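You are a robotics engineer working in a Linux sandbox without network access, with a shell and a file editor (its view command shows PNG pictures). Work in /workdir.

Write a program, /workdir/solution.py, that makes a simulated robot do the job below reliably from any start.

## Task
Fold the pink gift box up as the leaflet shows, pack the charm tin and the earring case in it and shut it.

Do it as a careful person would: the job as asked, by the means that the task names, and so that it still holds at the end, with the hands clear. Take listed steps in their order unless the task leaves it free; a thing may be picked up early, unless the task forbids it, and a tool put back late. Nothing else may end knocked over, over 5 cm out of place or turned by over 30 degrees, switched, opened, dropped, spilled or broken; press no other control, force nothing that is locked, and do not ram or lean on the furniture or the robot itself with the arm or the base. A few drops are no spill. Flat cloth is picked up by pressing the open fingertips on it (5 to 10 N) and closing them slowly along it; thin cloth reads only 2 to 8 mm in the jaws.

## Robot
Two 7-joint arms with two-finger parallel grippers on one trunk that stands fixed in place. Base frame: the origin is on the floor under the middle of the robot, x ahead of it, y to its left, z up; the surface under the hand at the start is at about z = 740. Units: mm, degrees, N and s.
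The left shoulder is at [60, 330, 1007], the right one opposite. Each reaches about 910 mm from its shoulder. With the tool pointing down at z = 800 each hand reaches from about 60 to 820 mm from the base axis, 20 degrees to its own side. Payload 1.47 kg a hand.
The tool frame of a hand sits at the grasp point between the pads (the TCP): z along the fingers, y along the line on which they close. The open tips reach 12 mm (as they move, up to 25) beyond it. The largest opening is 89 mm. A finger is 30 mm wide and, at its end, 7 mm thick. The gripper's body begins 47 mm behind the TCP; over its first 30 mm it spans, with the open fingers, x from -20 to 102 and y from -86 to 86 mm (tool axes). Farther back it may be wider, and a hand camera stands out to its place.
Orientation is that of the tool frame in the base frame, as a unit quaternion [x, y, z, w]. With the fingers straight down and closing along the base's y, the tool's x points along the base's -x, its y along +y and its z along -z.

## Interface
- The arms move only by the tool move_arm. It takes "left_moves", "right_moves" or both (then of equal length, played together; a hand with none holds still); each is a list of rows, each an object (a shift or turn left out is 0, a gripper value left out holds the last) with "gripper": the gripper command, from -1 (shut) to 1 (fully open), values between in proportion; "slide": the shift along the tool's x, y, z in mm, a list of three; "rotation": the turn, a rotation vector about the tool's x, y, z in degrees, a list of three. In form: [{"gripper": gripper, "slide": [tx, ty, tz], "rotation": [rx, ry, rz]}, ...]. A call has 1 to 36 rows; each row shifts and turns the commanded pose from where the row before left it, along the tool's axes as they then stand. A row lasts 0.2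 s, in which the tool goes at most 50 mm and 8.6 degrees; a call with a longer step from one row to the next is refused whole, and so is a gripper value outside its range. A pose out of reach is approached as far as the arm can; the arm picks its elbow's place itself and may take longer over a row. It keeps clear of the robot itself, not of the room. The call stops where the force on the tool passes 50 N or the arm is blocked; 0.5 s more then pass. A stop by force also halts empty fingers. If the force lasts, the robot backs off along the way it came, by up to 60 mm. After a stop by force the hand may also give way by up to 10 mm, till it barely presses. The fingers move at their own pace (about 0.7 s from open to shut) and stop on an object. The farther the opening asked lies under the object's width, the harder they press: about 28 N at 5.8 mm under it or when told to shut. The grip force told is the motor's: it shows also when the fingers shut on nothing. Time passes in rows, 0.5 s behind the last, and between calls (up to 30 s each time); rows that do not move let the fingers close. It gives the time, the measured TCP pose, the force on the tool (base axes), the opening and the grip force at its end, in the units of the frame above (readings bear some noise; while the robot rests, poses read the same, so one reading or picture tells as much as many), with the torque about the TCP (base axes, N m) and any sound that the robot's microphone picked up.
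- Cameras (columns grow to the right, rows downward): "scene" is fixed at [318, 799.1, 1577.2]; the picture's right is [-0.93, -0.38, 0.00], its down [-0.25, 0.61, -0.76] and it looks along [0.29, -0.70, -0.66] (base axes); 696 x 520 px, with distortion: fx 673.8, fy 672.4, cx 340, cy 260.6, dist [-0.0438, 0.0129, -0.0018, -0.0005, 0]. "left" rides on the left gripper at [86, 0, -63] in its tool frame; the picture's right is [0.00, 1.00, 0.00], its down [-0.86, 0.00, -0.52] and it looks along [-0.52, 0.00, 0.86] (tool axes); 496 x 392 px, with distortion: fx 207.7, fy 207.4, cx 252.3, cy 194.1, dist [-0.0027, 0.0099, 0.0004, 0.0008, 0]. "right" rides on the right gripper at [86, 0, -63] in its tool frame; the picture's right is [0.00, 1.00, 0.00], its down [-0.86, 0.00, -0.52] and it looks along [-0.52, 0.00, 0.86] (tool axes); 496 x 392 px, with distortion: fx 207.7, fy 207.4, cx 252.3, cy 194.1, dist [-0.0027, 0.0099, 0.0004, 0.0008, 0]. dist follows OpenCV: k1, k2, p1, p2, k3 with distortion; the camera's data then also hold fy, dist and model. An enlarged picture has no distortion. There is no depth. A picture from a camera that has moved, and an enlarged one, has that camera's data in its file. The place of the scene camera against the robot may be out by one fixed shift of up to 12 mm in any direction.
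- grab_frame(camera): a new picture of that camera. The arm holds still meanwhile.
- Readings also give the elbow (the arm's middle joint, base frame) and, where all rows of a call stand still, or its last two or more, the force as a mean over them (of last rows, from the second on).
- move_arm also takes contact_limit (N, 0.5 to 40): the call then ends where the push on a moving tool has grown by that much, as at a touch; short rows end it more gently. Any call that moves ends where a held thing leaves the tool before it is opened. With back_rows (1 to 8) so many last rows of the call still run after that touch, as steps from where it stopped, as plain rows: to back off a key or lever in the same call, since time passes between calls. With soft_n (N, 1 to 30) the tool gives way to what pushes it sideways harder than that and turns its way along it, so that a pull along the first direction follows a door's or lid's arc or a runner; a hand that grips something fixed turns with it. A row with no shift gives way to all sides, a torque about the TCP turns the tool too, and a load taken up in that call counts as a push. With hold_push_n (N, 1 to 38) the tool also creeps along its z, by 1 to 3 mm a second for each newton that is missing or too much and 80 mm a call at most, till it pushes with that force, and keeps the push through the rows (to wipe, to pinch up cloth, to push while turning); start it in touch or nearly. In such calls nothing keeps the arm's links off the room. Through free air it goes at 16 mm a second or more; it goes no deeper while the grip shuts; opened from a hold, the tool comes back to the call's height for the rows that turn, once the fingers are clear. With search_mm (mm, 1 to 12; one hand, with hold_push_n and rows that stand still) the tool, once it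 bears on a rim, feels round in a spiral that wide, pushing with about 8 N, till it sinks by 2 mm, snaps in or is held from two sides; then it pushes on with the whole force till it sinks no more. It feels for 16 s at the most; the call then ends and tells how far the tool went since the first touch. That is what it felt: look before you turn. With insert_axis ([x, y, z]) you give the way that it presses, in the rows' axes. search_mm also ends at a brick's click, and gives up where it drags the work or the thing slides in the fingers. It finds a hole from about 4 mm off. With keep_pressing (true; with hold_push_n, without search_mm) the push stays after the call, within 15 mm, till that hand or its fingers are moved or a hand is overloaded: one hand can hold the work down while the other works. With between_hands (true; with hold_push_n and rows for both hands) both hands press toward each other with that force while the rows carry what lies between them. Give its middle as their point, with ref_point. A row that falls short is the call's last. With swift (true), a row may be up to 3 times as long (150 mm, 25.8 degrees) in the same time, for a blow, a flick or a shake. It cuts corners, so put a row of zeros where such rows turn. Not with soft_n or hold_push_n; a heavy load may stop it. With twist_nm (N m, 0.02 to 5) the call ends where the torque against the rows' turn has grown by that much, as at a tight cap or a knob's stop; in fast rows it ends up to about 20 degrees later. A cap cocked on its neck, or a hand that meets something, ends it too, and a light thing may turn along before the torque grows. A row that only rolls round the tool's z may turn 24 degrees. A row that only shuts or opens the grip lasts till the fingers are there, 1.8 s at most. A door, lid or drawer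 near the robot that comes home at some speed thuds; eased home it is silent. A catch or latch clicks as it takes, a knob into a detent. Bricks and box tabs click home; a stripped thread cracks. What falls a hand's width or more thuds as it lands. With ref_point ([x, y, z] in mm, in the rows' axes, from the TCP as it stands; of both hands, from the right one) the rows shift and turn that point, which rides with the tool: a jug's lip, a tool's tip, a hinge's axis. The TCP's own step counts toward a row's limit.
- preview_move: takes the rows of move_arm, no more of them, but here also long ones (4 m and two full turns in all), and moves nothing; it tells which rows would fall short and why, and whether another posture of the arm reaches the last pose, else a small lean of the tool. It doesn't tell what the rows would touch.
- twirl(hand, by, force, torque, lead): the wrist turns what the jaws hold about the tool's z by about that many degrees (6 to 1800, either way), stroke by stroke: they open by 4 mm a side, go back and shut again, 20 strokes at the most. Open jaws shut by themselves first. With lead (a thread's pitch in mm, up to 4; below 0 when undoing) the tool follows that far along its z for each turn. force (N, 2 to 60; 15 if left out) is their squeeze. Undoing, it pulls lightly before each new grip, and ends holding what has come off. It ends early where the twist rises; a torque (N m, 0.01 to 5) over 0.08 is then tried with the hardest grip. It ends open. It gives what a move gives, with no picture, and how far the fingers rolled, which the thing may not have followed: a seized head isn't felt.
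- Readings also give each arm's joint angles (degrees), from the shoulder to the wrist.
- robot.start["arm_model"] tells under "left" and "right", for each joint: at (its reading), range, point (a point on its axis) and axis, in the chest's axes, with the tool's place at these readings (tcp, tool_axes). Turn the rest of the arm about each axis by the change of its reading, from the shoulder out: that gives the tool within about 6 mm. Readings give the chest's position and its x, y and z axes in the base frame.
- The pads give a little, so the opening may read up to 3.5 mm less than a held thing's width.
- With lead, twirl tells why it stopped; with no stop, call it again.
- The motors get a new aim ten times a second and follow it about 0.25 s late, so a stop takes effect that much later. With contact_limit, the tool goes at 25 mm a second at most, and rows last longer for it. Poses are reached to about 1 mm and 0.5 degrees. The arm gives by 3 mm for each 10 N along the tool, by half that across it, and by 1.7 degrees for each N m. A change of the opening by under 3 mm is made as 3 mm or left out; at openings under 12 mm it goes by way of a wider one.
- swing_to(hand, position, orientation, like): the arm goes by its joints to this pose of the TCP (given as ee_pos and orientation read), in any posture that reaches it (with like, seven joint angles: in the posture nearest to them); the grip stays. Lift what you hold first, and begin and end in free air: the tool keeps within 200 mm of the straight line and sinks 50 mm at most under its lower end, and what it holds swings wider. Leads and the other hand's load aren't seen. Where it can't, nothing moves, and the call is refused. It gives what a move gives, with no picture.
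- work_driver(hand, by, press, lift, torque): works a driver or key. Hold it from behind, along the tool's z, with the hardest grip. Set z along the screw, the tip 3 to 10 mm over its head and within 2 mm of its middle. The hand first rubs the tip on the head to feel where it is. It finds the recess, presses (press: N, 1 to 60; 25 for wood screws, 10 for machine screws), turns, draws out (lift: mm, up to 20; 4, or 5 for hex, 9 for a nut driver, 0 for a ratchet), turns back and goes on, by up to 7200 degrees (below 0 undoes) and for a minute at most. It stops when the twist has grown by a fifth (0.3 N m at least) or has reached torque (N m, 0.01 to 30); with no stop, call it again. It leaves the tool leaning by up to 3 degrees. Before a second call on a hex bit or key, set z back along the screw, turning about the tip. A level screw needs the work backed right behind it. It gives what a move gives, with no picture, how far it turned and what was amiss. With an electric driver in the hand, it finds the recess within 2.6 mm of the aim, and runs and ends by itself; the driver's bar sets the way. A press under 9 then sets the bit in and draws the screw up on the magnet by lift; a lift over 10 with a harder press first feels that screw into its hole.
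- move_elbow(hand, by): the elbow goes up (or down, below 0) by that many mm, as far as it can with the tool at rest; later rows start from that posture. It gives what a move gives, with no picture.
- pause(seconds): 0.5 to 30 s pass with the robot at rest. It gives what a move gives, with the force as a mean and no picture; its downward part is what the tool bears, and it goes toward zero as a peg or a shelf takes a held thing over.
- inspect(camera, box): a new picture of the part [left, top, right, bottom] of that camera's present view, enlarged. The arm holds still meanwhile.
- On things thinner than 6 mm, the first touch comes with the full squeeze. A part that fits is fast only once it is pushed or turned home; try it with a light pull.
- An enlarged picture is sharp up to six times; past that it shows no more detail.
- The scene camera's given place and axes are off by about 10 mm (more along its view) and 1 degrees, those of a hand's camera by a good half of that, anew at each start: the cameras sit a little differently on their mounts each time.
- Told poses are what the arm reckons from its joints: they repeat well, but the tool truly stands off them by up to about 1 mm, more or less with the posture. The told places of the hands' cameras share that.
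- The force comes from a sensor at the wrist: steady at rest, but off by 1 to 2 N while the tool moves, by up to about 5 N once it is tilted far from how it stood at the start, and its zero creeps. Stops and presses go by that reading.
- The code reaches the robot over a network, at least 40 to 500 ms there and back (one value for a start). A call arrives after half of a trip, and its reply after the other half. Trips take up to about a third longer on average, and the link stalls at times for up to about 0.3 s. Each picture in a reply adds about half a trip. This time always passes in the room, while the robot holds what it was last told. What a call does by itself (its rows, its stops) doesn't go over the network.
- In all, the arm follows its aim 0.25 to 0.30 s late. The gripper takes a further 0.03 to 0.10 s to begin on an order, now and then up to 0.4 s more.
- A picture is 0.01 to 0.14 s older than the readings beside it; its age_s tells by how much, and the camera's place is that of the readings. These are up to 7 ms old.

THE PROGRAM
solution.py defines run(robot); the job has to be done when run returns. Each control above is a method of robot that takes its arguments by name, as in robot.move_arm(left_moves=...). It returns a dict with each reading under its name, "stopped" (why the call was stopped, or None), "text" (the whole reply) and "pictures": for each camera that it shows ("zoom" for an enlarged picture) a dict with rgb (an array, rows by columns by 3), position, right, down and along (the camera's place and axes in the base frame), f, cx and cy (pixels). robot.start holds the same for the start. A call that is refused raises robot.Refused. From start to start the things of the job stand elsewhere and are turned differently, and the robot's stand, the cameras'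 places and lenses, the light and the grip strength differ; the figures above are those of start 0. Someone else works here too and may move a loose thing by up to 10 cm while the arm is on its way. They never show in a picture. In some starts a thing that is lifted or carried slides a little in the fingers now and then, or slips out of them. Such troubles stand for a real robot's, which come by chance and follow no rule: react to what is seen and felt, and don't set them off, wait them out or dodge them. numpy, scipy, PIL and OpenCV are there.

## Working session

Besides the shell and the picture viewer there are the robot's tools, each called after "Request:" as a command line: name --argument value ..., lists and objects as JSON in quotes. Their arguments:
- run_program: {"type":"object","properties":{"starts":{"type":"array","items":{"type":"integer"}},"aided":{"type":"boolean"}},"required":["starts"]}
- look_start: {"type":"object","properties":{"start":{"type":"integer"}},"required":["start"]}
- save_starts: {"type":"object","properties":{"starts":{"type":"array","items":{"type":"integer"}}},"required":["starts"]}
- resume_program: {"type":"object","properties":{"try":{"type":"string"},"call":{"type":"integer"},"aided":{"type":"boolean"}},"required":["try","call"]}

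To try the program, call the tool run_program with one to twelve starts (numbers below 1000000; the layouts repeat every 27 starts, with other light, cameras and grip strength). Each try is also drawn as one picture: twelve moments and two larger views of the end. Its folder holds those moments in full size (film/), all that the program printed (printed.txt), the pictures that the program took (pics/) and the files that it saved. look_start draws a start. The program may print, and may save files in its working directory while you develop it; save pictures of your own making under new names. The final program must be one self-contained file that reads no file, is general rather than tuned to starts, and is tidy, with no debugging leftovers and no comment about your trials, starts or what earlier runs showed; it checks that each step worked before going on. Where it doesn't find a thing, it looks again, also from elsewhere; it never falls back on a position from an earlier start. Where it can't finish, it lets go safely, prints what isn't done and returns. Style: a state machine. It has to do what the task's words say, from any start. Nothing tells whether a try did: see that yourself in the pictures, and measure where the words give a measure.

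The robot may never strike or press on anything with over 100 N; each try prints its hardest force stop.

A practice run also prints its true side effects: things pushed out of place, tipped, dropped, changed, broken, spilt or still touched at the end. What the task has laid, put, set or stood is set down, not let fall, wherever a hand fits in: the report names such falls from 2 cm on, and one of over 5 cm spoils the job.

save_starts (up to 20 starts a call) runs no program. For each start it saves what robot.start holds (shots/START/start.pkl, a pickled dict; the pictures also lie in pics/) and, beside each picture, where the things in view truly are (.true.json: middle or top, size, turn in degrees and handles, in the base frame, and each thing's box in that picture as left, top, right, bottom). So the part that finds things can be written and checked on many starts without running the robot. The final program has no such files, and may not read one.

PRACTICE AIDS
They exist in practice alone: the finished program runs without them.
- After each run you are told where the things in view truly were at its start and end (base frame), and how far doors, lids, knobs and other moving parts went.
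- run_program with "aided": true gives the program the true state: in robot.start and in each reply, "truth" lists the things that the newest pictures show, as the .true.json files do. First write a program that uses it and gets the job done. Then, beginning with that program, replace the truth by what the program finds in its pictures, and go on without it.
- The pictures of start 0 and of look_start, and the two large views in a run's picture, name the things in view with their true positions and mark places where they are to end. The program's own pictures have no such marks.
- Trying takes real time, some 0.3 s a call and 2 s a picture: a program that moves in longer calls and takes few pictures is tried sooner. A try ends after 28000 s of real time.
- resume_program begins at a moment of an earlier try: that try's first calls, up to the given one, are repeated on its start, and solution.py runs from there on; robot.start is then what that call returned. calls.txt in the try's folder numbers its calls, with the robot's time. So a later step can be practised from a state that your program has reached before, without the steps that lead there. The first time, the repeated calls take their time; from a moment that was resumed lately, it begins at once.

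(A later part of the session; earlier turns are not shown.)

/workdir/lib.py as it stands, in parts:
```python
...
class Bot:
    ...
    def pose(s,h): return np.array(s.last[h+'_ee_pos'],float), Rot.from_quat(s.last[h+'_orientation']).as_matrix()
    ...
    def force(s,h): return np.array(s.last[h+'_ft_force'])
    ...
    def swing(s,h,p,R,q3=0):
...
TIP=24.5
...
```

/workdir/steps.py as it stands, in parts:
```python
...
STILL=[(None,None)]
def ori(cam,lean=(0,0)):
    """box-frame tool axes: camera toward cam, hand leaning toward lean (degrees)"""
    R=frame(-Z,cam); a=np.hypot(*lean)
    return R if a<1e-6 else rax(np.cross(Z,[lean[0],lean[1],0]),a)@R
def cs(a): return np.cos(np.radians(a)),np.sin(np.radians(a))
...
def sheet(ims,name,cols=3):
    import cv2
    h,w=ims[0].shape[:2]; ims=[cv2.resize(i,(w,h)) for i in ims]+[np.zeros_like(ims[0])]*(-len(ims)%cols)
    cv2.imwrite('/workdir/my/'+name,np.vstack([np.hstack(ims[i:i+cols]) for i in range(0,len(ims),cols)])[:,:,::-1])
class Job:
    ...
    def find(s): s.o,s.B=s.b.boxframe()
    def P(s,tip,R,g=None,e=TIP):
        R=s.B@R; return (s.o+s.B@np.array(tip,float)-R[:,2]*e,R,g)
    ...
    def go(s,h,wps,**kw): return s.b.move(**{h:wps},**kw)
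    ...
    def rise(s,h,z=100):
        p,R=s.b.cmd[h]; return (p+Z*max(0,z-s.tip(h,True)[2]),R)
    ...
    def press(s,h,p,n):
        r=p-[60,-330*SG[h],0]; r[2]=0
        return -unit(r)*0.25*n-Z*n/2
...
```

Request:
run_program --starts '[21]' --aided true

```text
start 21: the program ran to its end; ended at 59 s after 25 calls; force stops 4, the hardest at 50 N; side effects: none; picture: runs/039_start21/film.png
truly, at the start (base frame, mm): pink gift box middle [529.0, 27.0, 741.0], turned -97.0 degrees; charm tin middle [531.0, 275.0, 748.0], turned 51.0 degrees; pink gift box inside top [531.0, 27.0, 743.0], turned -97.0 degrees; earring case middle [484.0, -339.0, 748.0], turned -147.0 degrees; pink gift box left front ear middle [451.0, 144.0, 741.0], turned to -0.0 degrees (shut 90.0, open 0.0); pink gift box right front ear middle [424.0, -68.0, 741.0], turned to -0.0 degrees (shut 90.0, open 0.0); pink gift box left side middle [543.0, 133.0, 741.0], turned to -0.0 degrees (shut 90.0, open 0.0); pink gift box wall top middle [409.0, 42.0, 741.0], turned to -0.0 degrees (shut 90.0, open 0.0); pink gift box right side middle [516.0, -80.0, 741.0], turned to -0.0 degrees (shut 90.0, open 0.0); pink gift box front wall middle [438.0, 38.0, 741.0], turned to -0.0 degrees (shut 90.0, open 0.0); pink gift box inner wall middle [381.0, 45.0, 741.0], turned to -0.0 degrees (shut 90.0, open 0.0); pink gift box right back ear middle [607.0, -91.0, 741.0], turned to 0.0 degrees (shut 90.0, open 0.0); pink gift box left back ear middle [634.0, 121.0, 741.0], turned to 0.0 degrees (shut 90.0, open 0.0); pink gift box back wall middle [621.0, 15.0, 741.0], turned to -0.0 degrees (shut 90.0, open 0.0); pink gift box right lid wing middle [698.0, -91.0, 741.0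], turned to 0.0 degrees (shut 90.0, open 0.0); pink gift box left lid wing middle [722.0, 99.0, 741.0], turned to 0.0 degrees (shut 90.0, open 0.0)
truly, at the end (base frame, mm): pink gift box middle [563.0, -55.0, 742.0], turned -65.0 degrees; charm tin middle [531.0, 275.0, 748.0], turned 51.0 degrees; pink gift box inside top [564.0, -54.0, 743.0], turned -65.0 degrees; earring case middle [484.0, -339.0, 748.0], turned -147.0 degrees; pink gift box back wall middle [646.0, -15.0, 741.0], turned to 0.0 degrees (shut 90.0, open 0.0); pink gift box lid middle [724.0, 23.0, 742.0], turned to 0.0 degrees (shut 90.0, open 0.0); pink gift box left back ear middle [599.0, 81.0, 742.0], turned to 0.7 degrees (shut 90.0, open 0.0); pink gift box right back ear middle [691.0, -112.0, 742.0], turned to 0.4 degrees (shut 90.0, open 0.0); pink gift box left lid wing middle [686.0, 110.0, 742.0], turned to 0.5 degrees (shut 90.0, open 0.0); pink gift box left side middle [516.0, 42.0, 742.0], turned to 0.8 degrees (shut 90.0, open 0.0); pink gift box right lid wing middle [768.0, -63.0, 742.0], turned to 0.6 degrees (shut 90.0, open 0.0); pink gift box right side middle [609.0, -151.0, 742.0], turned to 0.6 degrees (shut 90.0, open 0.0); pink gift box lid flap middle [799.0, 58.0, 742.0], turned to -0.0 degrees (shut 90.0, open 0.0); pink gift box front wall middle [479.0, -94.0, 742.0], turned to 0.1 degrees (shut 90.0, open 0.0); pink gift box left front ear middle [433.0, 2.0, 742.0], turned to 0.4 degrees (shut 90.0, open 0.0); pink gift box wall top middle [453.0, -107.0, 742.0], turned to -0.0 degrees (shut 90.0, open 0.0)
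truly, parts that move: pink gift box left front ear turns from 90 (shut) to 0 (open) degrees: -0 at the start, -0 to 0.5 on the way, 0.4 at the end; pink gift box right front ear turns from 90 (shut) to 0 (open) degrees: -0 at the start, -0 to 0.5 on the way, 0.4 at the end; pink gift box left side turns from 90 (shut) to 0 (open) degrees: -0 at the start, -0 to 0.8 on the way, 0.8 at the end; pink gift box wall top turns from 90 (shut) to 0 (open) degrees: -0 at the start, -0 to -0 on the way, -0 at the end; pink gift box right side turns from 90 (shut) to 0 (open) degrees: -0 at the start, -0 to 0.6 on the way, 0.6 at the end; pink gift box front wall turns from 90 (shut) to 0 (open) degrees: -0 at the start, -0.1 to 0.3 on the way, 0.1 at the end; pink gift box inner wall turns from 90 (shut) to 0 (open) degrees: -0 at the start, -0 to -0 on the way, -0 at the end; pink gift box right back ear turns from 90 (shut) to 0 (open) degrees: 0 at the start, 0 to 0.5 on the way, 0.4 at the end
4 r 35 laps 2 turn 80 rows 21 hp 0 got 19.0 r[ 4.5 94.2 2.2] F[ 3.6 3.8 14.3] oF[ 0.1 -0.1 0.1] box(31,15,1) y-78 
   slip [-1.8 78.6 39.5]
  stop 8 stopped in row 4 (right hand): the force on the tool passed its limit at 50 N (the reading
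8 r 35 laps 2 turn -80 rows 21 hp 0 got -1.0 r[-11.8 104.4  2.8] F[0. 0.1 0. ] oF[-0.2 0. -0.1] box(-11,9,2) y-79 
   slip [-1.1 95.5 39.2]
  stop 12 stopped in row 10 (right hand): the force on the tool passed its limit at 50 N (the readin
12 r 35 laps 2 turn 80 rows 21 hp 0 got 5.0 r[31.9 23.8 2.6] F[ 1. -0.8 1. ] oF[ 0.1 -0.1 0.1] box(26,-1,1) y-74 
   slip [ 6.3 24.3 38.7]
  stop 16 stopped in row 10 (right hand): the force on the tool passed its limit at 50 N (the readin
16 r 35 laps 2 turn -80 rows 21 hp 15 got -3.0 r[30.4 25.5 2.8] F[ 0.3 0.2 -0.3] oF[ 0.  0.1 -0.1] box(15,1,1) y-77 
   slip [13.9 25.5 40.4]
20 r 35 laps 2 turn 80 rows 21 hp 15 got 15.0 r[ 5.4 68.3 2.5] F[ 5.3 1.6 14.2] oF[-0.1 -0.2 -0.1] box(36,3,1) y-62 
   slip [-17.1  66.6  28.9]
  stop 24 stopped in row 5 (right hand): the force on the tool passed its limit at 50 N (the reading
24 r 20 laps 3 turn -80 rows 26 hp 0 got -3.0 r[-13.8 93.8  3.1] F[-0.4 0.2 2.2] oF[ 0.1 0. -0.3] box(-11,6,2) y-65 
   slip [-7.2 88.2 39.9]
```

```bash
cd /workdir; cat > solution.py <<'EOF'
import sys; sys.path.insert(0,'/workdir')
from steps import *
def run(robot):
    j=Job(robot); b=j.b; h='right'; j.only=''; b.msg=400
    R=ori(Y)
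    def down(y,n,Rr):
        j.find()
        j.go(h,[j.P((0,y,20),Rr,-1),j.P((0,y,10),Rr,None)]+STILL*2)
        q=j.P((0,y,T),Rr); j.go(h,[q,(q[0]+j.press(h,q[0],n*1.3),q[1])]+STILL*2,step=3)
    b.swing(h,*j.P((0,92,200),R)[:2])
    for step in (6,20):
        for a in (0,180,90,270,45,225,135,315):
            down(30,18,R); p,Rr=b.cmd[h]; d=np.array([*cs(a),0]); n0=b.force(h)[2]
            j.go(h,[(p+d*60,Rr)],step=step); t=b.truth['box']
            print(step,a,n0,b.force(h),(np.array(t['centre'])-j.o)[:2],t['yaw'],b.pose(h)[0][2]-740-TIP); b.msg=30
            j.go(h,[j.rise(h,20)])
EOF
```

```text
(no output)
```

Request:
run_program --starts '[21]' --aided true

```text
start 21: the program ran to its end; ended at 116 s after 65 calls; force stops 1, the hardest at 50 N; side effects: none; picture: runs/040_start21/film.png
truly, at the start (base frame, mm): pink gift box middle [529.0, 27.0, 741.0], turned -97.0 degrees; charm tin middle [531.0, 275.0, 748.0], turned 51.0 degrees; pink gift box inside top [531.0, 27.0, 743.0], turned -97.0 degrees; earring case middle [484.0, -339.0, 748.0], turned -147.0 degrees; pink gift box left front ear middle [451.0, 144.0, 741.0], turned to -0.0 degrees (shut 90.0, open 0.0); pink gift box right front ear middle [424.0, -68.0, 741.0], turned to -0.0 degrees (shut 90.0, open 0.0); pink gift box left side middle [543.0, 133.0, 741.0], turned to -0.0 degrees (shut 90.0, open 0.0); pink gift box wall top middle [409.0, 42.0, 741.0], turned to -0.0 degrees (shut 90.0, open 0.0); pink gift box right side middle [516.0, -80.0, 741.0], turned to -0.0 degrees (shut 90.0, open 0.0); pink gift box front wall middle [438.0, 38.0, 741.0], turned to -0.0 degrees (shut 90.0, open 0.0); pink gift box inner wall middle [381.0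, 45.0, 741.0], turned to -0.0 degrees (shut 90.0, open 0.0); pink gift box right back ear middle [607.0, -91.0, 741.0], turned to 0.0 degrees (shut 90.0, open 0.0); pink gift box left back ear middle [634.0, 121.0, 741.0], turned to 0.0 degrees (shut 90.0, open 0.0); pink gift box back wall middle [621.0, 15.0, 741.0], turned to -0.0 degrees (shut 90.0, open 0.0); pink gift box right lid wing middle [698.0, -91.0, 741.0], turned to 0.0 degrees (shut 90.0, open 0.0); pink gift box left lid wing middle [722.0, 99.0, 741.0], turned to 0.0 degrees (shut 90.0, open 0.0)
truly, at the end (base frame, mm): pink gift box middle [499.0, -5.0, 742.0], turned -95.0 degrees; charm tin middle [531.0, 275.0, 748.0], turned 51.0 degrees; pink gift box inside top [501.0, -5.0, 743.0], turned -95.0 degrees; earring case middle [484.0, -339.0, 748.0], turned -147.0 degrees; pink gift box back wall middle [591.0, -12.0, 742.0], turned to -0.0 degrees (shut 90.0, open 0.0); pink gift box right side middle [490.0, -111.0, 742.0], turned to 0.5 degrees (shut 90.0, open 0.0); pink gift box right back ear middle [582.0, -119.0, 742.0], turned to 0.4 degrees (shut 90.0, open 0.0); pink gift box left side middle [508.0, 102.0, 742.0], turned to 0.5 degrees (shut 90.0, open 0.0); pink gift box front wall middle [407.0, 3.0, 742.0], turned to 0.1 degrees (shut 90.0, open 0.0); pink gift box left back ear middle [599.0, 94.0, 742.0], turned to 0.5 degrees (shut 90.0, open 0.0); pink gift box lid middle [678.0, -19.0, 742.0], turned to 0.0 degrees (shut 90.0, open 0.0); pink gift box wall top middle [378.0, 5.0, 742.0], turned to -0.1 degrees (shut 90.0, open 0.0); pink gift box right front ear middle [398.0, -104.0, 742.0], turned to 0.3 degrees (shut 90.0, open 0.0); pink gift box right lid wing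 middle [673.0, -115.0, 742.0], turned to 0.2 degrees (shut 90.0, open 0.0); pink gift box left front ear middle [416.0, 110.0, 742.0], turned to 0.3 degrees (shut 90.0, open 0.0); pink gift box left lid wing middle [689.0, 76.0, 742.0], turned to 0.0 degrees (shut 90.0, open 0.0)
truly, parts that move: pink gift box left front ear turns from 90 (shut) to 0 (open) degrees: -0 at the start, -0 to 0.4 on the way, 0.3 at the end; pink gift box right front ear turns from 90 (shut) to 0 (open) degrees: -0 at the start, -0 to 0.5 on the way, 0.3 at the end; pink gift box left side turns from 90 (shut) to 0 (open) degrees: -0 at the start, -0 to 0.5 on the way, 0.5 at the end; pink gift box wall top turns from 90 (shut) to 0 (open) degrees: -0 at the start, -0.1 to -0 on the way, -0.1 at the end; pink gift box right side turns from 90 (shut) to 0 (open) degrees: -0 at the start, -0 to 0.5 on the way, 0.5 at the end; pink gift box front wall turns from 90 (shut) to 0 (open) degrees: -0 at the start, -0 to 0.4 on the way, 0.1 at the end; pink gift box inner wall turns from 90 (shut) to 0 (open) degrees: -0 at the start, -0 to -0 on the way, -0 at the end; pink gift box right back ear turns from 90 (shut) to 0 (open) degrees: 0 at the start, 0 to 0.4 on the way, 0.4 at the end
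6 0 11.9 [-8.5 -0.3 15.1] [40.  1.] -97.0 2.7000000000000455
6 180 11.1 [ 5.3 -0.3 11.6] [-39.   0.] -97.0 2.5
6 90 11.2 [-1.2 -6.5 14.8] [ 1. 45.] -97.0 2.5
6 270 10.2 [-1.   4.7 13.6] [  0. -44.] -96.0 2.5
6 45 11.3 [-3.  -3.9 13.4] [35. 35.] -97.0 2.3999999999999773
6 225 9.5 [3.2 2.8 9.8] [-28. -26.] -96.0 2.5
6 135 10.4 [ 3.6 -4.3 12.2] [-27.  29.] -96.0 2.5
6 315 10.5 [-3.5  2.8 10.4] [ 34. -33.] -96.0 2.3999999999999773
20 0 10.4 [-7.  -0.5 12.1] [33.  2.] -97.0 2.5
20 180 8.2 [ 4.  -0.7 10. ] [-42.   0.] -96.0 2.6000000000000227
20 90 9.0 [-1.3 -5.  10.7] [ 1. 37.] -97.0 2.7000000000000455
20 270 9.2 [-0.5  3.7  8.5] [ -1. -40.] -96.0 2.7000000000000455
  stop 52 stopped in row 2 (right hand):
20 45 9.5 [0.  0.1 0.3] [3. 3.] -96.0 2.7000000000000455
20 225 11.7 [ 4.1  3.6 12.4] [-30. -29.] -94.0 2.3999999999999773
20 135 14.8 [ 3.3 -4.4 14.5] [-28.  30.] -95.0 2.7000000000000455
20 315 14.7 [-4.4  4.2 14.7] [ 33. -31.] -95.0 2.2999999999999545
```

```bash
cd /workdir
python - <<'EOF'
import json,glob,pickle,numpy as np,cv2
names=set()
for i in range(27):
    d={}
    for f in glob.glob(f'shots/{i}/pics/*.true.json'):
        j=json.load(open(f)); L=j if isinstance(j,list) else j.get('things',j)
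        for t in L: d[t['name']]=t
    names|=set(d)
    b=d['pink gift box']; g=lambda k:(d[k]['centre'][:2] if k in d else None)
    print(i,[int(v) for v in b['centre'][:2]],int(b['yaw']),b.get('foot_top_z'),g('charm tin'),g('earring case'))
print([n for n in names if 'gift' not in n])
ims=[cv2.resize(cv2.imread(glob.glob(f'shots/{i}/pics/*right.png')[0]),(310,245)) for i in range(27)]+[np.zeros((245,310,3),np.uint8)]*3
cv2.imwrite('my/rights.jpg',np.vstack([np.hstack(ims[i:i+6]) for i in range(0,30,6)]))
EOF
```

```text
0 [689, 12] 39 [740.0, 743.0] [753.0, 349.0] [634.0, -217.0]
1 [537, -32] -117 [740.0, 743.0] [664.0, 202.0] [655.0, -305.0]
2 [580, -91] -76 [740.0, 743.0] [467.0, 352.0] [590.0, -328.0]
3 [506, 16] -86 [740.0, 743.0] [467.0, 224.0] [488.0, -201.0]
4 [585, -58] -126 [740.0, 743.0] [488.0, 204.0] [591.0, -318.0]
5 [500, -112] -72 [740.0, 743.0] [533.0, 123.0] [409.0, -348.0]
6 [555, 91] -121 [740.0, 743.0] [622.0, 329.0] [485.0, -234.0]
7 [647, -49] 37 [740.0, 743.0] [617.0, 275.0] [487.0, -289.0]
8 [541, 51] -48 [740.0, 743.0] [441.0, 264.0] [473.0, -269.0]
9 [551, 3] 29 [740.0, 743.0] [619.0, 283.0] [666.0, -266.0]
10 [503, 11] -97 [740.0, 743.0] [488.0, 207.0] [537.0, -240.0]
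11 [554, 40] -73 [740.0, 743.0] [560.0, 310.0] [579.0, -214.0]
12 [576, -115] -87 [740.0, 743.0] [709.0, 208.0] [617.0, -404.0]
13 [460, -52] -76 [740.0, 743.0] [513.0, 204.0] [527.0, -331.0]
14 [548, 218] -151 [740.0, 743.0] [729.0, 436.0] [643.0, -162.0]
15 [503, 45] -117 [740.0, 743.0] [514.0, 266.0] [449.0, -184.0]
16 [497, 69] 81 [740.0, 743.0] [507.0, 309.0] [503.0, -259.0]
17 [583, -24] 101 [740.0, 743.0] [611.0, 208.0] [658.0, -305.0]
18 [541, 60] -72 [740.0, 743.0] [542.0, 332.0] [461.0, -260.0]
19 [508, -231] 101 [740.0, 743.0] [513.0, 83.0] [510.0, -455.0]
20 [524, -97] -127 [740.0, 743.0] [531.0, 212.0] [513.0, -324.0]
21 [529, 27] -97 [740.0, 743.0] [531.0, 275.0] [484.0, -339.0]
22 [579, 7] -118 [740.0, 743.0] [659.0, 333.0] [596.0, -252.0]
23 [552, 80] -93 [740.0, 743.0] [572.0, 283.0] [591.0, -127.0]
24 [496, 67] -100 [740.0, 743.0] [588.0, 272.0] [495.0, -144.0]
25 [568, -69] -83 [740.0, 743.0] [517.0, 131.0] [722.0, -265.0]
26 [551, 48] -75 [740.0, 743.0] [589.0, 274.0] [536.0, -209.0]
['capsule sign', 'earring case', 'sign rest', 'charm tin']
```

View /workdir/my/rights.jpg

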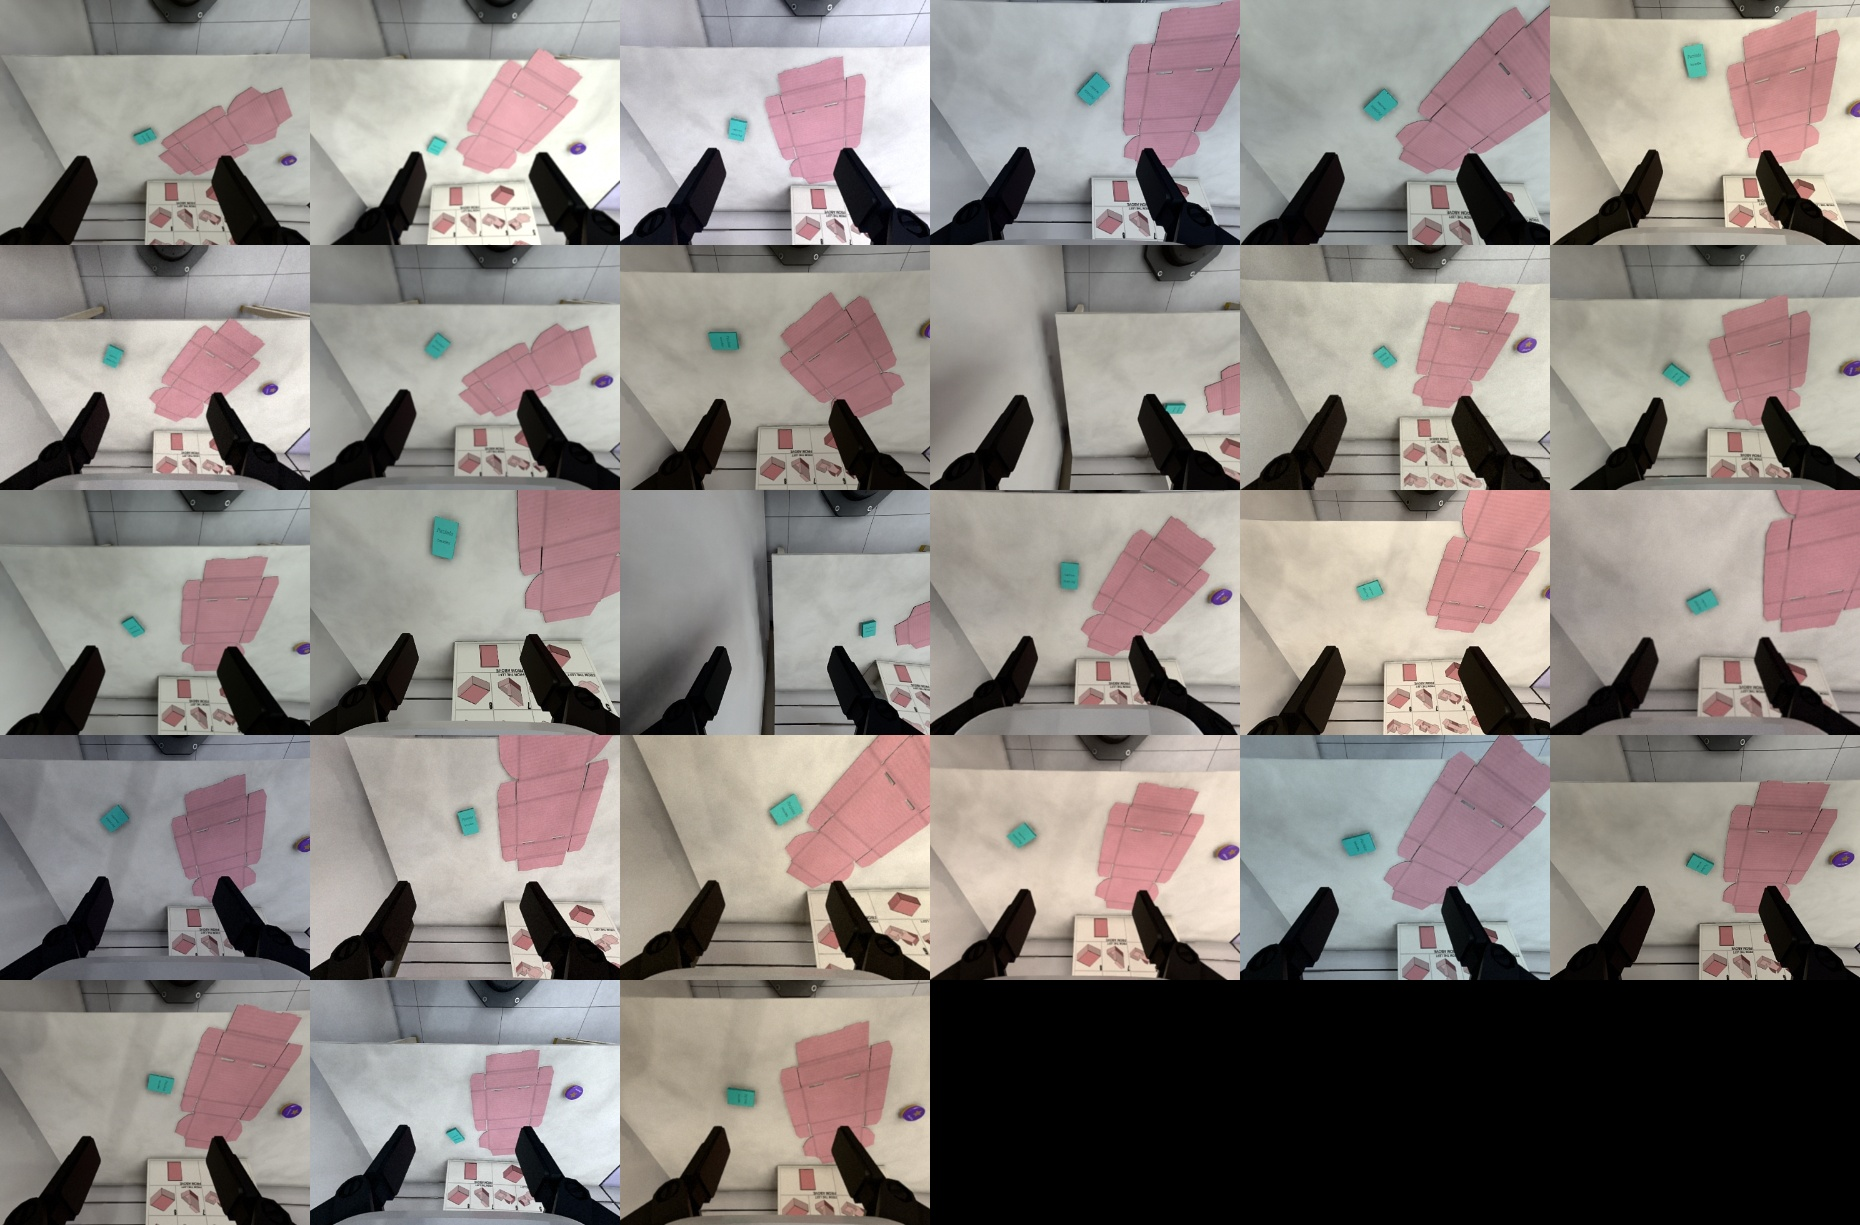

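```bash
cd /workdir; python - <<'EOF'
import pickle,numpy as np
from scipy.spatial.transform import Rotation as Rot
np.set_printoptions(precision=2,suppress=True,linewidth=200)
for i in range(27):
    S=pickle.load(open(f'shots/{i}/start.pkl','rb'))
    s=f'{i}'
    for h in('left','right'):
        p=S['pictures'][h]; R=Rot.from_quat(S[h+'_orientation']).as_matrix()
        s+=f" | {p['rgb'].shape[:2]} f{p['f']:.0f} {np.round(R.T@(np.array(p['position'])-S[h+'_ee_pos'])).astype(int)} {R.T@p['along']}"
    p=S['pictures']['scene']; print(s,np.round(p['position']).astype(int),round(p['f']))
print(S['pictures']['left'].keys(), S.keys())
EOF
```

```text
0 | (392, 496) f208 [ 86   0 -63] [-0.52 -0.    0.86] | (392, 496) f208 [ 86   0 -62] [-0.52 -0.    0.86] [ 318  799 1577] 674
1 | (392, 496) f208 [ 87   0 -63] [-0.52 -0.    0.86] | (392, 496) f208 [ 86   0 -62] [-0.52 -0.    0.86] [ 546 -647 1477] 551
2 | (392, 496) f208 [ 87   0 -63] [-0.52 -0.    0.86] | (392, 496) f208 [ 86   0 -62] [-0.52 -0.    0.86] [ 125 1405 1718] 674
3 | (392, 496) f208 [ 87   0 -63] [-0.52  0.    0.86] | (392, 496) f208 [ 86   0 -62] [-0.52  0.    0.86] [ 450  581 1484] 578
4 | (392, 496) f208 [ 86   0 -63] [-0.52  0.    0.86] | (392, 496) f208 [ 86  -1 -62] [-0.52  0.    0.86] [ 317  636 1346] 616
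5 | (392, 496) f208 [ 87   0 -63] [-0.52  0.    0.86] | (392, 496) f208 [ 86   0 -62] [-0.52  0.    0.86] [ 245  834 1610] 674
6 | (392, 496) f208 [ 85   0 -63] [-0.52  0.    0.86] | (392, 496) f208 [ 86   0 -62] [-0.52  0.    0.86] [ 197 1250 1917] 674
7 | (392, 496) f208 [ 87   0 -63] [-0.52 -0.    0.86] | (392, 496) f208 [ 86   0 -62] [-0.52  0.    0.86] [ -42 1194 1802] 674
8 | (392, 496) f208 [ 85   0 -63] [-0.52 -0.    0.86] | (392, 496) f208 [ 86  -1 -62] [-0.52  0.    0.86] [ 356  570 1550] 653
9 | (392, 496) f208 [ 89   0 -62] [-0.52  0.    0.86] | (392, 496) f208 [ 86   0 -62] [-0.52  0.    0.86] [ 408  565 1513] 541
10 | (392, 496) f208 [ 86   0 -63] [-0.52  0.    0.86] | (392, 496) f208 [ 86   0 -63] [-0.52 -0.    0.86] [ 175  771 1679] 674
11 | (392, 496) f208 [ 87   1 -63] [-0.52 -0.    0.86] | (392, 496) f208 [ 86   1 -62] [-0.52 -0.    0.86] [ 429  625 1487] 571
12 | (392, 496) f208 [ 86  -1 -63] [-0.52 -0.    0.86] | (392, 496) f208 [ 87   0 -62] [-0.52 -0.    0.86] [ 294  718 1584] 674
13 | (392, 496) f208 [ 86   0 -63] [-0.52 -0.    0.86] | (392, 496) f208 [ 86   0 -62] [-0.52 -0.    0.86] [ 261  542 1394] 652
14 | (392, 496) f208 [ 86   0 -63] [-0.52  0.    0.86] | (392, 496) f208 [ 86   0 -63] [-0.52  0.    0.86] [ 100 1100 2124] 674
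15 | (392, 496) f208 [ 86   1 -63] [-0.52  0.    0.86] | (392, 496) f208 [ 84   0 -60] [-0.52 -0.    0.86] [ 178  591 1416] 674
16 | (392, 496) f208 [ 87   0 -63] [-0.52 -0.    0.86] | (392, 496) f208 [ 86   0 -62] [-0.52 -0.    0.86] [ 248  651 1387] 648
17 | (392, 496) f208 [ 86   1 -63] [-0.52 -0.    0.86] | (392, 496) f208 [ 86   0 -62] [-0.52 -0.    0.86] [ 330  917 1477] 674
18 | (392, 496) f208 [ 86   0 -63] [-0.52 -0.    0.86] | (392, 496) f208 [ 86   0 -62] [-0.52 -0.    0.86] [ 209  971 1608] 674
19 | (392, 496) f208 [ 87   0 -63] [-0.52 -0.    0.86] | (392, 496) f208 [ 86   1 -62] [-0.52 -0.    0.86] [ 373  418 1488] 586
20 | (392, 496) f208 [ 86   0 -63] [-0.52  0.    0.86] | (392, 496) f208 [ 86   0 -62] [-0.52  0.    0.86] [ 126  711 1692] 674
21 | (392, 496) f208 [ 87   0 -63] [-0.52  0.    0.86] | (392, 496) f208 [ 86   0 -62] [-0.52  0.    0.86] [ 254  973 1527] 674
22 | (392, 496) f208 [ 86   0 -63] [-0.52 -0.    0.86] | (392, 496) f208 [ 86   0 -62] [-0.52 -0.    0.86] [ 379  462 1597] 602
23 | (392, 496) f208 [ 86   1 -63] [-0.52  0.    0.86] | (392, 496) f208 [ 86   0 -62] [-0.52  0.    0.86] [ 459  717 1336] 612
24 | (392, 496) f208 [ 87   0 -63] [-0.52  0.    0.86] | (392, 496) f208 [ 86   0 -62] [-0.52 -0.    0.86] [ 249  159 1664] 540
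25 | (392, 496) f208 [ 86   1 -63] [-0.52  0.    0.86] | (392, 496) f208 [ 86   0 -62] [-0.52 -0.    0.86] [ 486  568 1413] 577
26 | (392, 496) f208 [ 86   0 -63] [-0.52  0.    0.86] | (392, 496) f208 [ 86   0 -62] [-0.52 -0.    0.86] [ 263  578 1417] 671
dict_keys(['position', 'right', 'down', 'along', 'f', 'cx', 'cy', 'fy', 'dist', 'model', 'age_s', 'rgb']) dict_keys(['stopped', 'text', 'time_s', 'left_ee_pos', 'left_orientation', 'left_ft_force', 'left_moment', 'left_width', 'left_gripper_force', 'left_joint angles', 'left_elbow', 'right_ee_pos', 'right_orientation', 'right_ft_force', 'right_moment', 'right_width', 'right_gripper_force', 'right_joint angles', 'right_elbow', 'chest position', 'chest axes', 'pictures', 'arm_model'])
```

```bash
cd /workdir; for r in 014 015 016 017 018 021 022 023 024 025; do echo "=== $r"; grep -v '^import\|^from\|^def run' runs/${r}_start21/solution.py | cut -c1-220; done; cut -c1-170 runs/022_start21/printed.txt
```

```text
=== 014
    j=Job(robot); b=j.b
    for h in SG: b.swing(h,*j.P((SG[h]*200,0,200),ori(Y))[:2])
    def drag(R,g,e,depth,step,x0=40,n=3,d=12,tag=''):
        j.find()
        j.go('right',[j.P((x0,30,40),R,g,e),j.P((x0,30,8),R,g,e),j.P((x0,30,8),R,g,e)])
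        j.go('right',[j.P((x0,30,T-depth),R,g,e)],step=3)
        for i in range(n):
            j.go('right',[j.P((x0,30-d*(i+1),T-depth),R,g,e)],step=step); 
            if i: j.say(tag,'right')
        j.go('right',[j.rise('right',40)])
    drag(ori(Y),-1,TIP,8,3,0,tag='closed free')
    drag(ori(Y),1,12,8,3,0,tag='open free')
    drag(ori(Y),1,12,8,-1*-12,0,d=-12,tag='open fast back')
    j.go('right',[j.P((140,0,90),ori(X),-1)]); j.find()
    j.hold('left',-45,0,n=40)
    drag(ori(X),-1,TIP,4,3,55,tag='held')
    drag(ori(X,(0,20)),-1,TIP,2,3,55,tag='held tilt')
    drag(ori(X,(0,-20)),-1,TIP,2,3,55,tag='held tilt-')
=== 015
    j=Job(robot); b=j.b
    for h in SG: b.swing(h,*j.P((SG[h]*200,0,200),ori(Y))[:2])
    j.slide('right',(460,0),-90)
    j.side('right'); j.side('left')
    for f in(-1,1): j.ear('left',f)
    j.go('left',[j.P((-140,0,90),ori(-X))])
    j.go('right',[j.rise('right',90),j.P((140,0,90),ori(X))])
    j.hold('left',-45,0,n=14)
    for f in(-1,1): j.ear('right',f)
    j.go('left',[j.rise('left',100)]); j.say('end')
    b.grab('scene')
=== 016
    j=Job(robot); b=j.b
    j.squeeze_sides(); j.find()
    j.hold('left',-48,20,n=22)
    j.front('right')
    j.go('left',[j.rise('left',100)]); j.say('end')
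    b.grab('scene')
=== 017
    j=Job(robot); b=j.b; h='right'; ims=[]
    for a in np.arange(10,61,10):
        j.go(h,[j.finger(h,15,on_corner(*chain(90,a,5,35),25),25,52)]+STILL*2); j.say(f'top{a}',h)
        A={k:b.truth[k]['now'] for k in('front wall','wall top','inner wall')}
        C,n=chain(*A.values(),0); t=j.tip(h)[1:]; w=b.last['right_width']; c,sn=cs(25)
        print('   w',w,'gap',np.array([(t+(w/2+u)*np.array([c,sn])+v*np.array([-sn,c])-C)@n for u,v in((0,0),(6.3,0),(13.3,8.5))]))
        ims.append(b.zoom('right',(120,130,400,392))['rgb'])
    sheet(ims,'s1.jpg')
=== 018
    j=Job(robot); b=j.b; h='right'; ims=[]
    j.raise_front('right')
    j.clamp('left')
    ims=[b.grab('right')['rgb'],b.grab('left')['rgb']]
    sheet(ims,'s1.jpg',2)
=== 021
    j=Job(robot); b=j.b; h='right'; ims=[]
    j.go(h,[(None,None,gcmd(13))]*3); j.say(f'pinch {b.last["right_width"]} {b.last["right_gripper_force"]}',h)
    h='left'; R=ori(-X,(-22,0))
    j.go(h,[j.rise(h,100)]); j.go(h,[j.P((-70,50,100),R,-1),j.P((-50,-61,90),R),j.P((-50,-61,68),R)]); j.say('over',h)
    z0=j.tip(h)[2]
    for i in range(8):
        p,R=b.cmd[h]; r=j.go(h,[(p-Z*3,R)]+STILL*2); j.say('down',h)
        if j.F(h)[2]>28: break
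    j.go(h,[j.rise(h,100)]); j.say('up',h)
    h='right'
    j.go(h,[(None,None,gcmd(30))]*4); j.say('open',h)
    j.go(h,[(None,None,gcmd(60))]*4); j.say('open',h)
=== 022
    j=Job(robot); j.only='FW WT IW LS RS'; b=j.b; h='right'; ims=[]
    j.go(h,[(None,None,gcmd(7))]*1); j.say(f'pinch {b.last["right_width"]} {b.last["right_gripper_force"]}',h)
    h='left'; R=ori(-X,(-22,0))
    j.go(h,[j.rise(h,100)]); j.go(h,[j.P((-70,50,100),R,-1),j.P((-50,-61,90),R),j.P((-50,-61,65),R)]); j.say('over',h)
    z0=j.tip(h)[2]
    for i in range(10):
        p,R=b.cmd[h]; r=j.go(h,[(p-Z*3,R)]+STILL*2); j.say('down',h)
        if j.F(h)[2]>36: break
    j.go(h,[j.rise(h,100)]); j.say('up',h)
    h='right'
    j.go(h,[(None,None,gcmd(30))]*4); j.say('open',h)
    j.go(h,[(None,None,gcmd(60))]*4); j.say('open',h)
=== 023
    j=Job(robot); j.only='BW LID LLW RLW LF'; b=j.b; h='right'; ims=[]
    j.go(h,[j.rise(h,100)])
    j.go('left',[j.P((-100,100,100),ori(-X))])
    j.wing('right')
    j.go('left',[j.rise('left',90)])
    j.wing('left')
    j.go('right',[j.rise('right',100)])
    j.go('left',[j.P((-200,150,150),ori(-X))])
    j.turn('right',(520,-90),0)
    j.say('end')
    b.grab('scene')
=== 024
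    j=Job(robot); j.only='BW LID LLW RLW LF'; b=j.b; h='right'; ims=[]
    j.go(h,[j.rise(h,100)])
    j.go('left',[j.P((-100,100,100),ori(-X))])
    j.wing('right')
    j.go('left',[j.rise('left',90)])
    j.wing('left')
    j.go('right',[j.rise('right',100)])
    j.go('left',[j.P((-200,150,150),ori(-X))])
    j.turn('right',(520,-90),0)
    j.flap()
    j.go('right',[j.rise('right',100)])
    j.say('end')
    b.grab('scene')
=== 025
    j=Job(robot); j.only='BW LID LLW RLW LF'; b=j.b; h='right'; ims=[]
    j.go(h,[j.rise(h,100)])
    j.go('left',[j.P((-100,100,100),ori(-X))])
    j.wing('right')
    j.go('left',[j.rise('left',90)])
    j.wing('left')
    j.go('right',[j.rise('right',100)])
    j.go('left',[j.P((-200,150,150),ori(-X))])
    j.turn('right',(520,-90),0)
    j.flap()
    j.go('right',[j.rise('right',100)])
    j.say('end')
    b.grab('scene')
1 pinch 9.1 11.4 r[ 15.2 -63.4 18.8] F[0.3 2.7 1.6] oF[0. 0.3 5. ] box(0,0,1) y-90 FW=90 IW=111 LS=90 RS=90 WT=69
3 over l[-50.7 -61.8 63.2] F[ 0.2 -0.3 0.2] oF[-0.1 -0.5 2.8] box(-0,-1,2) y-90 FW=90 IW=111 LS=90 RS=90 WT=69
4 down l[-50.9 -61.3 60.9] F[-0.5 -1.1 2.8] oF[ 0. -0.3 2.7] box(-0,-1,2) y-90 FW=90 IW=111 LS=90 RS=88 WT=69
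5 down l[-50.9 -61.3 60.8] F[-1.3 -2.  6.9] oF[-0.1 -0.1 2.5] box(-0,-1,1) y-90 FW=90 IW=111 LS=89 RS=88 WT=69
6 down l[-50.7 -60.8 60.6] F[-2.8 -3.5 13.1] oF[-0.4 0.7 1.9] box(-0,-1,1) y-90 FW=90 IW=111 LS=89 RS=88 WT=69
7 down l[-51. -60.3 60.1] F[-3.8 -5.7 18.9] oF[-0.2 1.5 1.4] box(-0,-1,1) y-90 FW=90 IW=108 LS=88 RS=88 WT=73
8 down l[-51. -59.9 59.5] F[-5.1 -8.7 25.9] oF[-0.1 2.6 0.2] box(1,-1,1) y-90 FW=90 IW=103 LS=89 RS=89 WT=77
  !! 9 heard: click, click
9 down l[-51. -59.9 59.3] F[-6.3 -9.2 30.1] oF[-0.4 3. -0.4] box(1,-1,1) y-90 FW=90 IW=101 LS=89 RS=89 WT=80
10 down l[-50.8 -59.7 59. ] F[ -7.4 -11.7 36.8] oF[-0.5 3.4 -0.4] box(1,-1,1) y-90 FW=90 IW=99 LS=89 RS=89 WT=81
11 up l[-50.8 -61.3 99.1] F[ 0.3 -0.1 0.7] oF[-0. -0.1 -0.4] box(-0,-1,2) y-90 FW=90 IW=99 LS=89 RS=89 WT=82
12 open r[ 15.2 -64.2 17.8] F[ 0.1 -0.1 -0.5] oF[ 0.2 -0.2 0.1] box(-0,-1,2) y-90 FW=90 IW=99 LS=89 RS=89 WT=80
13 open r[ 15.3 -64.2 21.5] F[ 0.2 -0.1 -0.5] oF[ 0.2 -0.3 0.1] box(-0,-1,2) y-90 FW=90 IW=99 LS=89 RS=89 WT=80
```

```bash
cd /workdir; for r in 015 016 018; do echo "=== $r"; cut -c1-150 runs/${r}_start21/printed.txt; done; head -3 runs/022_start21/calls.txt; grep -c . runs/0{15,16,17,18,19,20,21,22}_start21/calls.txt
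```

```text
=== 015
4 press r[-0.8 31.3 2.6] F[ 4.2 -4.4 15.2] oF[-0.1 -0.1 -0.1] box(-1,1,1) y-97 
5 slid r[-2.2 35.9 0.7] F[-1.1 4.3 9.7] oF[ 0.1 -0.  0. ] box(-9,16,1) y-91 
  stop 6 stopped in row 3 (right hand): the held 
9 hold l[-33.7 -0.2  6.1] F[ 2. -0.9 16.6] oF[ 0.2 0.2 -0.3] box(0,0,1) y-91 
11 edge r[137.  -0.3 -0.2] F[8.4 0.1 2.1] oF[ 0.6 -1.3 17.1] box(-1,-0,1) y-91 
12 lifted r[118.6 -0.4 37.3] F[ 9.6 -2.3 4.9] oF[-1.4 -0.5 17.3] box(-2,-0,1) y-91 RS=48
15 swept r[66.6 -0. 31. ] F[ 3.2 -0.6 0.5] oF[-2.1 -0.4 17.8] box(-3,-0,1) y-90 RS=134
16 free r[136.  -0.7 31. ] F[ 0.1 0.1 -0.5] oF[-2.2 -0.6 17.6] box(-3,-0,1) y-90 RS=68
19 hold r[38.2 0.1 6.3] F[-0.2 -1.7 18.6] oF[ 0.3 -0.1 0.1] box(0,0,1) y-90 RS=68
21 edge l[-138.1  0.5  -0.3] F[-10.9 -2.  5.6] oF[ 0.7 -1.5 18.6] box(0,1,1) y-90 RS=68
22 lifted l[-118.2  -0.1  37.7] F[-10.6 -2.5  7.3] oF[ 2.4 -1.7 19.1] box(2,1,1) y-90 LS=50 RS=68
25 swept l[-66.5  0.3 31.7] F[-4.3 0.1 1.4] oF[ 2.3 -1.7 19.4] box(2,1,1) y-90 LBE=-1 LFE=-1 LS=135 RS=68
26 free l[-133.9  -0.6  30.7] F[ 0.1 -0.1 -0.1] oF[ 2.5 -1.9 19.9] box(2,1,1) y-90 LBE=-1 LFE=-1 LS=69 RS=68
28 ear l[-50.7 -34.5 14.7] F[ 0.3 -0.5 0.3] oF[ 2.2 -1.4 19.2] box(2,1,1) y-90 LBE=-1 LFE=151 LS=61 RS=68
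30 free l[ -69.8 -108.  85.6] F[0.2 0.1 0.2] oF[ 2.1 -1.2 19.1] box(2,1,1) y-90 LBE=-1 LFE=78 LS=54 RS=68
32 ear l[-51.  33.9 15. ] F[ 0.4 0.3 -0.2] oF[ 2.2 -1.4 19.2] box(2,1,1) y-90 LBE=154 LFE=78 LS=62 RS=68
34 free l[-70.1 107.1 85.8] F[-0.2 -0.1 0.1] oF[ 2. -1.2 19.4] box(2,1,1) y-90 LBE=80 LFE=78 LS=55 RS=68
38 hold l[-46.1  0.3  6.2] F[-0.4 -0.2 11.1] oF[ 0.3 -0.1 -0.6] box(0,0,1) y-90 LBE=80 LFE=78 LS=55 RS=68
40 ear r[ 52.7 -34.7 14.4] F[-0.4 -0.3 -0.6] oF[-0.2 -0.4 11. ] box(0,0,1) y-90 LBE=80 LFE=78 LS=55 RFE=153 RS=60
42 free r[ 70.9 -107.9  85.7] F[ 0.2 -0.3 -0.6] oF[-0.6 -0.3 11.3] box(0,0,1) y-90 LBE=80 LFE=78 LS=55 RFE=79 RS=54
44 ear r[52.4 33.5 14. ] F[-0.7 -0.5 -0.4] oF[-0.4 -0.2 11.1] box(0,0,1) y-90 LBE=80 LFE=78 LS=55 RBE=154 RFE=79 RS=61
46 free r[ 71.5 106.9 85.7] F[ 0.2 -0.  0. ] oF[-0.3 0.2 10.6] box(0,0,1) y-90 LBE=80 LFE=78 LS=55 RBE=79 RFE=79 RS=54
47 end box(-0,-1,2) y-90 LBE=80 LFE=78 LS=55 RBE=79 RFE=79 RS=54
=== 016
1 sides r[98.6 -0.1 28.7] F[ 0.8 -0.2 -0.3] oF[-0.5 -0.3 0.1] box(0,0,2) y-90 LBE=80 LFE=78 LS=90 RBE=79 RFE=79 RS=89
2 free box(-1,0,2) y-90 LBE=80 LFE=78 LS=70 RBE=79 RFE=79 RS=69
4 hold l[-48.1 19.8  5.9] F[ 1.1 -2.2 17.6] oF[ 0.4 -0.1 -0.4] box(0,0,1) y-90 LBE=80 LFE=78 LS=70 RBE=79 RFE=79 RS=69
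5 under r[ 14.1 -175.6 -35.3] F[ 0.4 -0.7 -0.4] oF[ 1.1 -2. 17.8] box(0,0,1) y-90 LBE=80 LFE=78 LS=70 RBE=79 RFE=79 RS=69
6 55 r[ 14.5 -125.3  68.3] F[ 0.5 -0.7 -1.9] oF[ 1. -0.5 16.8] box(1,-0,1) y-90 FW=52 IW=7 LBE=80 LFE=78 LS=70 RBE=79 RFE=79 RS=69 WT=8
7 90 r[ 14.4 -69.6 86. ] F[ 0.9 -1.6 -0.3] oF[ 1.2 -0.6 16.9] box(1,-0,1) y-90 FW=89 IW=6 LBE=80 LFE=89 LS=68 RBE=79 RFE=89 RS=67 WT=6
8 open r[ 14.4 -93.1 74.9] F[-0.3 -1.3 0.4] oF[ 1.2 -0.4 16.7] box(0,0,1) y-90 FW=90 IW=4 LBE=80 LFE=92 LS=68 RBE=79 RFE=92 RS=67 WT=5
9 top r[ 13.1 -64.5 71.7] F[ 1.1 -3.2 5.1] oF[ 1.4 0.4 16.7] box(0,0,1) y-90 FW=98 IW=10 LBE=80 LFE=112 LS=66 RBE=79 RFE=111 RS=66 WT=13
10 top r[ 12.6 -50.5 48.2] F[ 0.3 -4.8 6.5] oF[ 1.5 1. 16.3] box(0,0,1) y-90 FW=99 IW=10 LBE=80 LFE=113 LS=65 RBE=79 RFE=113 RS=65 WT=12
11 in r[ 11. -51.3 41.6] F[ 5.6 -16.2 23.2] oF[-0.3 5.3 15. ] box(-1,3,1) y-88 FW=89 IW=15 LBE=79 LFE=99 LS=65 RBE=79 RFE=99 RS=64 WT=30
12 in r[ 10.7 -56.4 35.2] F[ 6.2 -17.9 24.9] oF[-1.5 5.4 14.6] box(-2,5,1) y-88 FW=80 IW=16 LBE=79 LFE=98 LS=66 RBE=79 RFE=98 RS=65 WT=52
13 in r[ 10.3 -61.  32.6] F[ 5.5 -12.6 26.1] oF[-1.8 4.9 14.7] box(-2,5,1) y-87 FW=76 IW=21 LBE=79 LFE=98 LS=68 RBE=79 RFE=99 RS=66 WT=58
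14 shut r[ 10.4 -61.4 32.5] F[ 3.9 -9.2 23. ] oF[-2.  4.4 15. ] box(-2,5,1) y-87 FW=75 IW=22 LBE=79 LFE=98 LS=68 RBE=79 RFE=99 RS=67 WT=58
44.7
  stop 16 stopped in row 3 (right hand): the held 
16 free r[ 14.9 -63.4 81.3] F[ 0.5 -0.8 0.5] oF[0.2 0.1 1.6] box(-2,6,1) y-87 FW=82 IW=10 LBE=79 LFE=91 LS=68 RBE=79 RFE=91 RS=67 WT=40
17 end box(-2,10,1) y-86 FW=81 IW=10 LBE=79 LFE=90 LS=68 RBE=79 RFE=90 RS=67 WT=40
=== 018
2 90 r[ 14.1 -69.7 85.1] F[ 0.9 -1.3 -0.3] oF[ 1.1 -0.5 16.7] box(0,0,1) y-90 FW=89 IW=6 LBE=80 LFE=89 LS=68 RBE=79 RFE=89 RS=67 WT=6
3 back r[ 14.6 -156.2  33.4] F[ 0.1 -0. -0.3] oF[ 0.9 -0.5 16.8] box(0,0,1) y-90 FW=42 IW=1 LBE=80 LFE=78 LS=68 RBE=79 RFE=79 RS=67 WT=1
4 over l[-1.9 69.5 55.2] F[0.1 1. 4.6] oF[ 0.2 0.2 -0.4] box(-0,-1,1) y-90 FW=42 IW=1 LBE=77 LFE=78 LS=74 RBE=77 RFE=79 RS=73 WT=1
5 clamp 90.7 l[-1.7 69. 48.9] F[0. 0.8 4.4] oF[ 0.2 0.1 -0.4] box(-0,-1,1) y-90 FW=42 IW=1 LBE=78 LFE=78 LS=80 RBE=77 RFE=79 RS=79 WT=1
6 clamp 81.9 l[-1.7 68.9 46.5] F[-0.1 0.8 3.9] oF[ 0.2 0.1 -0.4] box(-0,-1,1) y-90 FW=39 IW=1 LBE=78 LFE=80 LS=85 RBE=77 RFE=79 RS=84 WT=1
7 clamp 73.6 l[-1.8 68.2 43.7] F[-0.1 0.5 4. ] oF[ 0.3 0.1 -0.4] box(-0,-1,1) y-90 FW=38 IW=1 LBE=79 LFE=84 LS=89 RBE=78 RFE=83 RS=88 WT=1
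8 clamp 65.5 l[-2.1 68.4 41.1] F[-0.2 0.1 4.4] oF[ 0.3 0.1 -0.4] box(-0,-1,2) y-90 FW=38 IW=1 LBE=79 LFE=88 LS=92 RBE=78 RFE=88 RS=91 WT=1
9 clamp 60.1 l[-2.7 68.9 38.3] F[-0.4 0.5 5.7] oF[ 0.3 0.1 -0.4] box(-0,-1,1) y-90 FW=38 IW=1 LBE=80 LFE=85 LS=89 RBE=79 RFE=82 RS=87 WT=1
10 clamp 60.1 l[-2.3 69.2 35. ] F[-0.7 0.7 6.8] oF[ 0.3 0.1 -0.4] box(-0,-1,2) y-90 FW=38 IW=1 LBE=80 LFE=88 LS=92 RBE=78 RFE=86 RS=90 WT=1
11 clamp 60.8 l[-2.3 69.6 33.8] F[-1.9 0.2 9.8] oF[ 0.3 0.1 -0.4] box(-0,-1,2) y-90 FW=38 IW=1 LBE=80 LFE=88 LS=92 RBE=78 RFE=88 RS=91 WT=1
1 4.1 s swing_to
2 8.0 s swing_to
3 10.5 s move_arm
runs/015_start21/calls.txt:48
runs/016_start21/calls.txt:65
runs/017_start21/calls.txt:67
runs/018_start21/calls.txt:64
runs/019_start21/calls.txt:79
runs/020_start21/calls.txt:85
runs/021_start21/calls.txt:90
runs/022_start21/calls.txt:89
```

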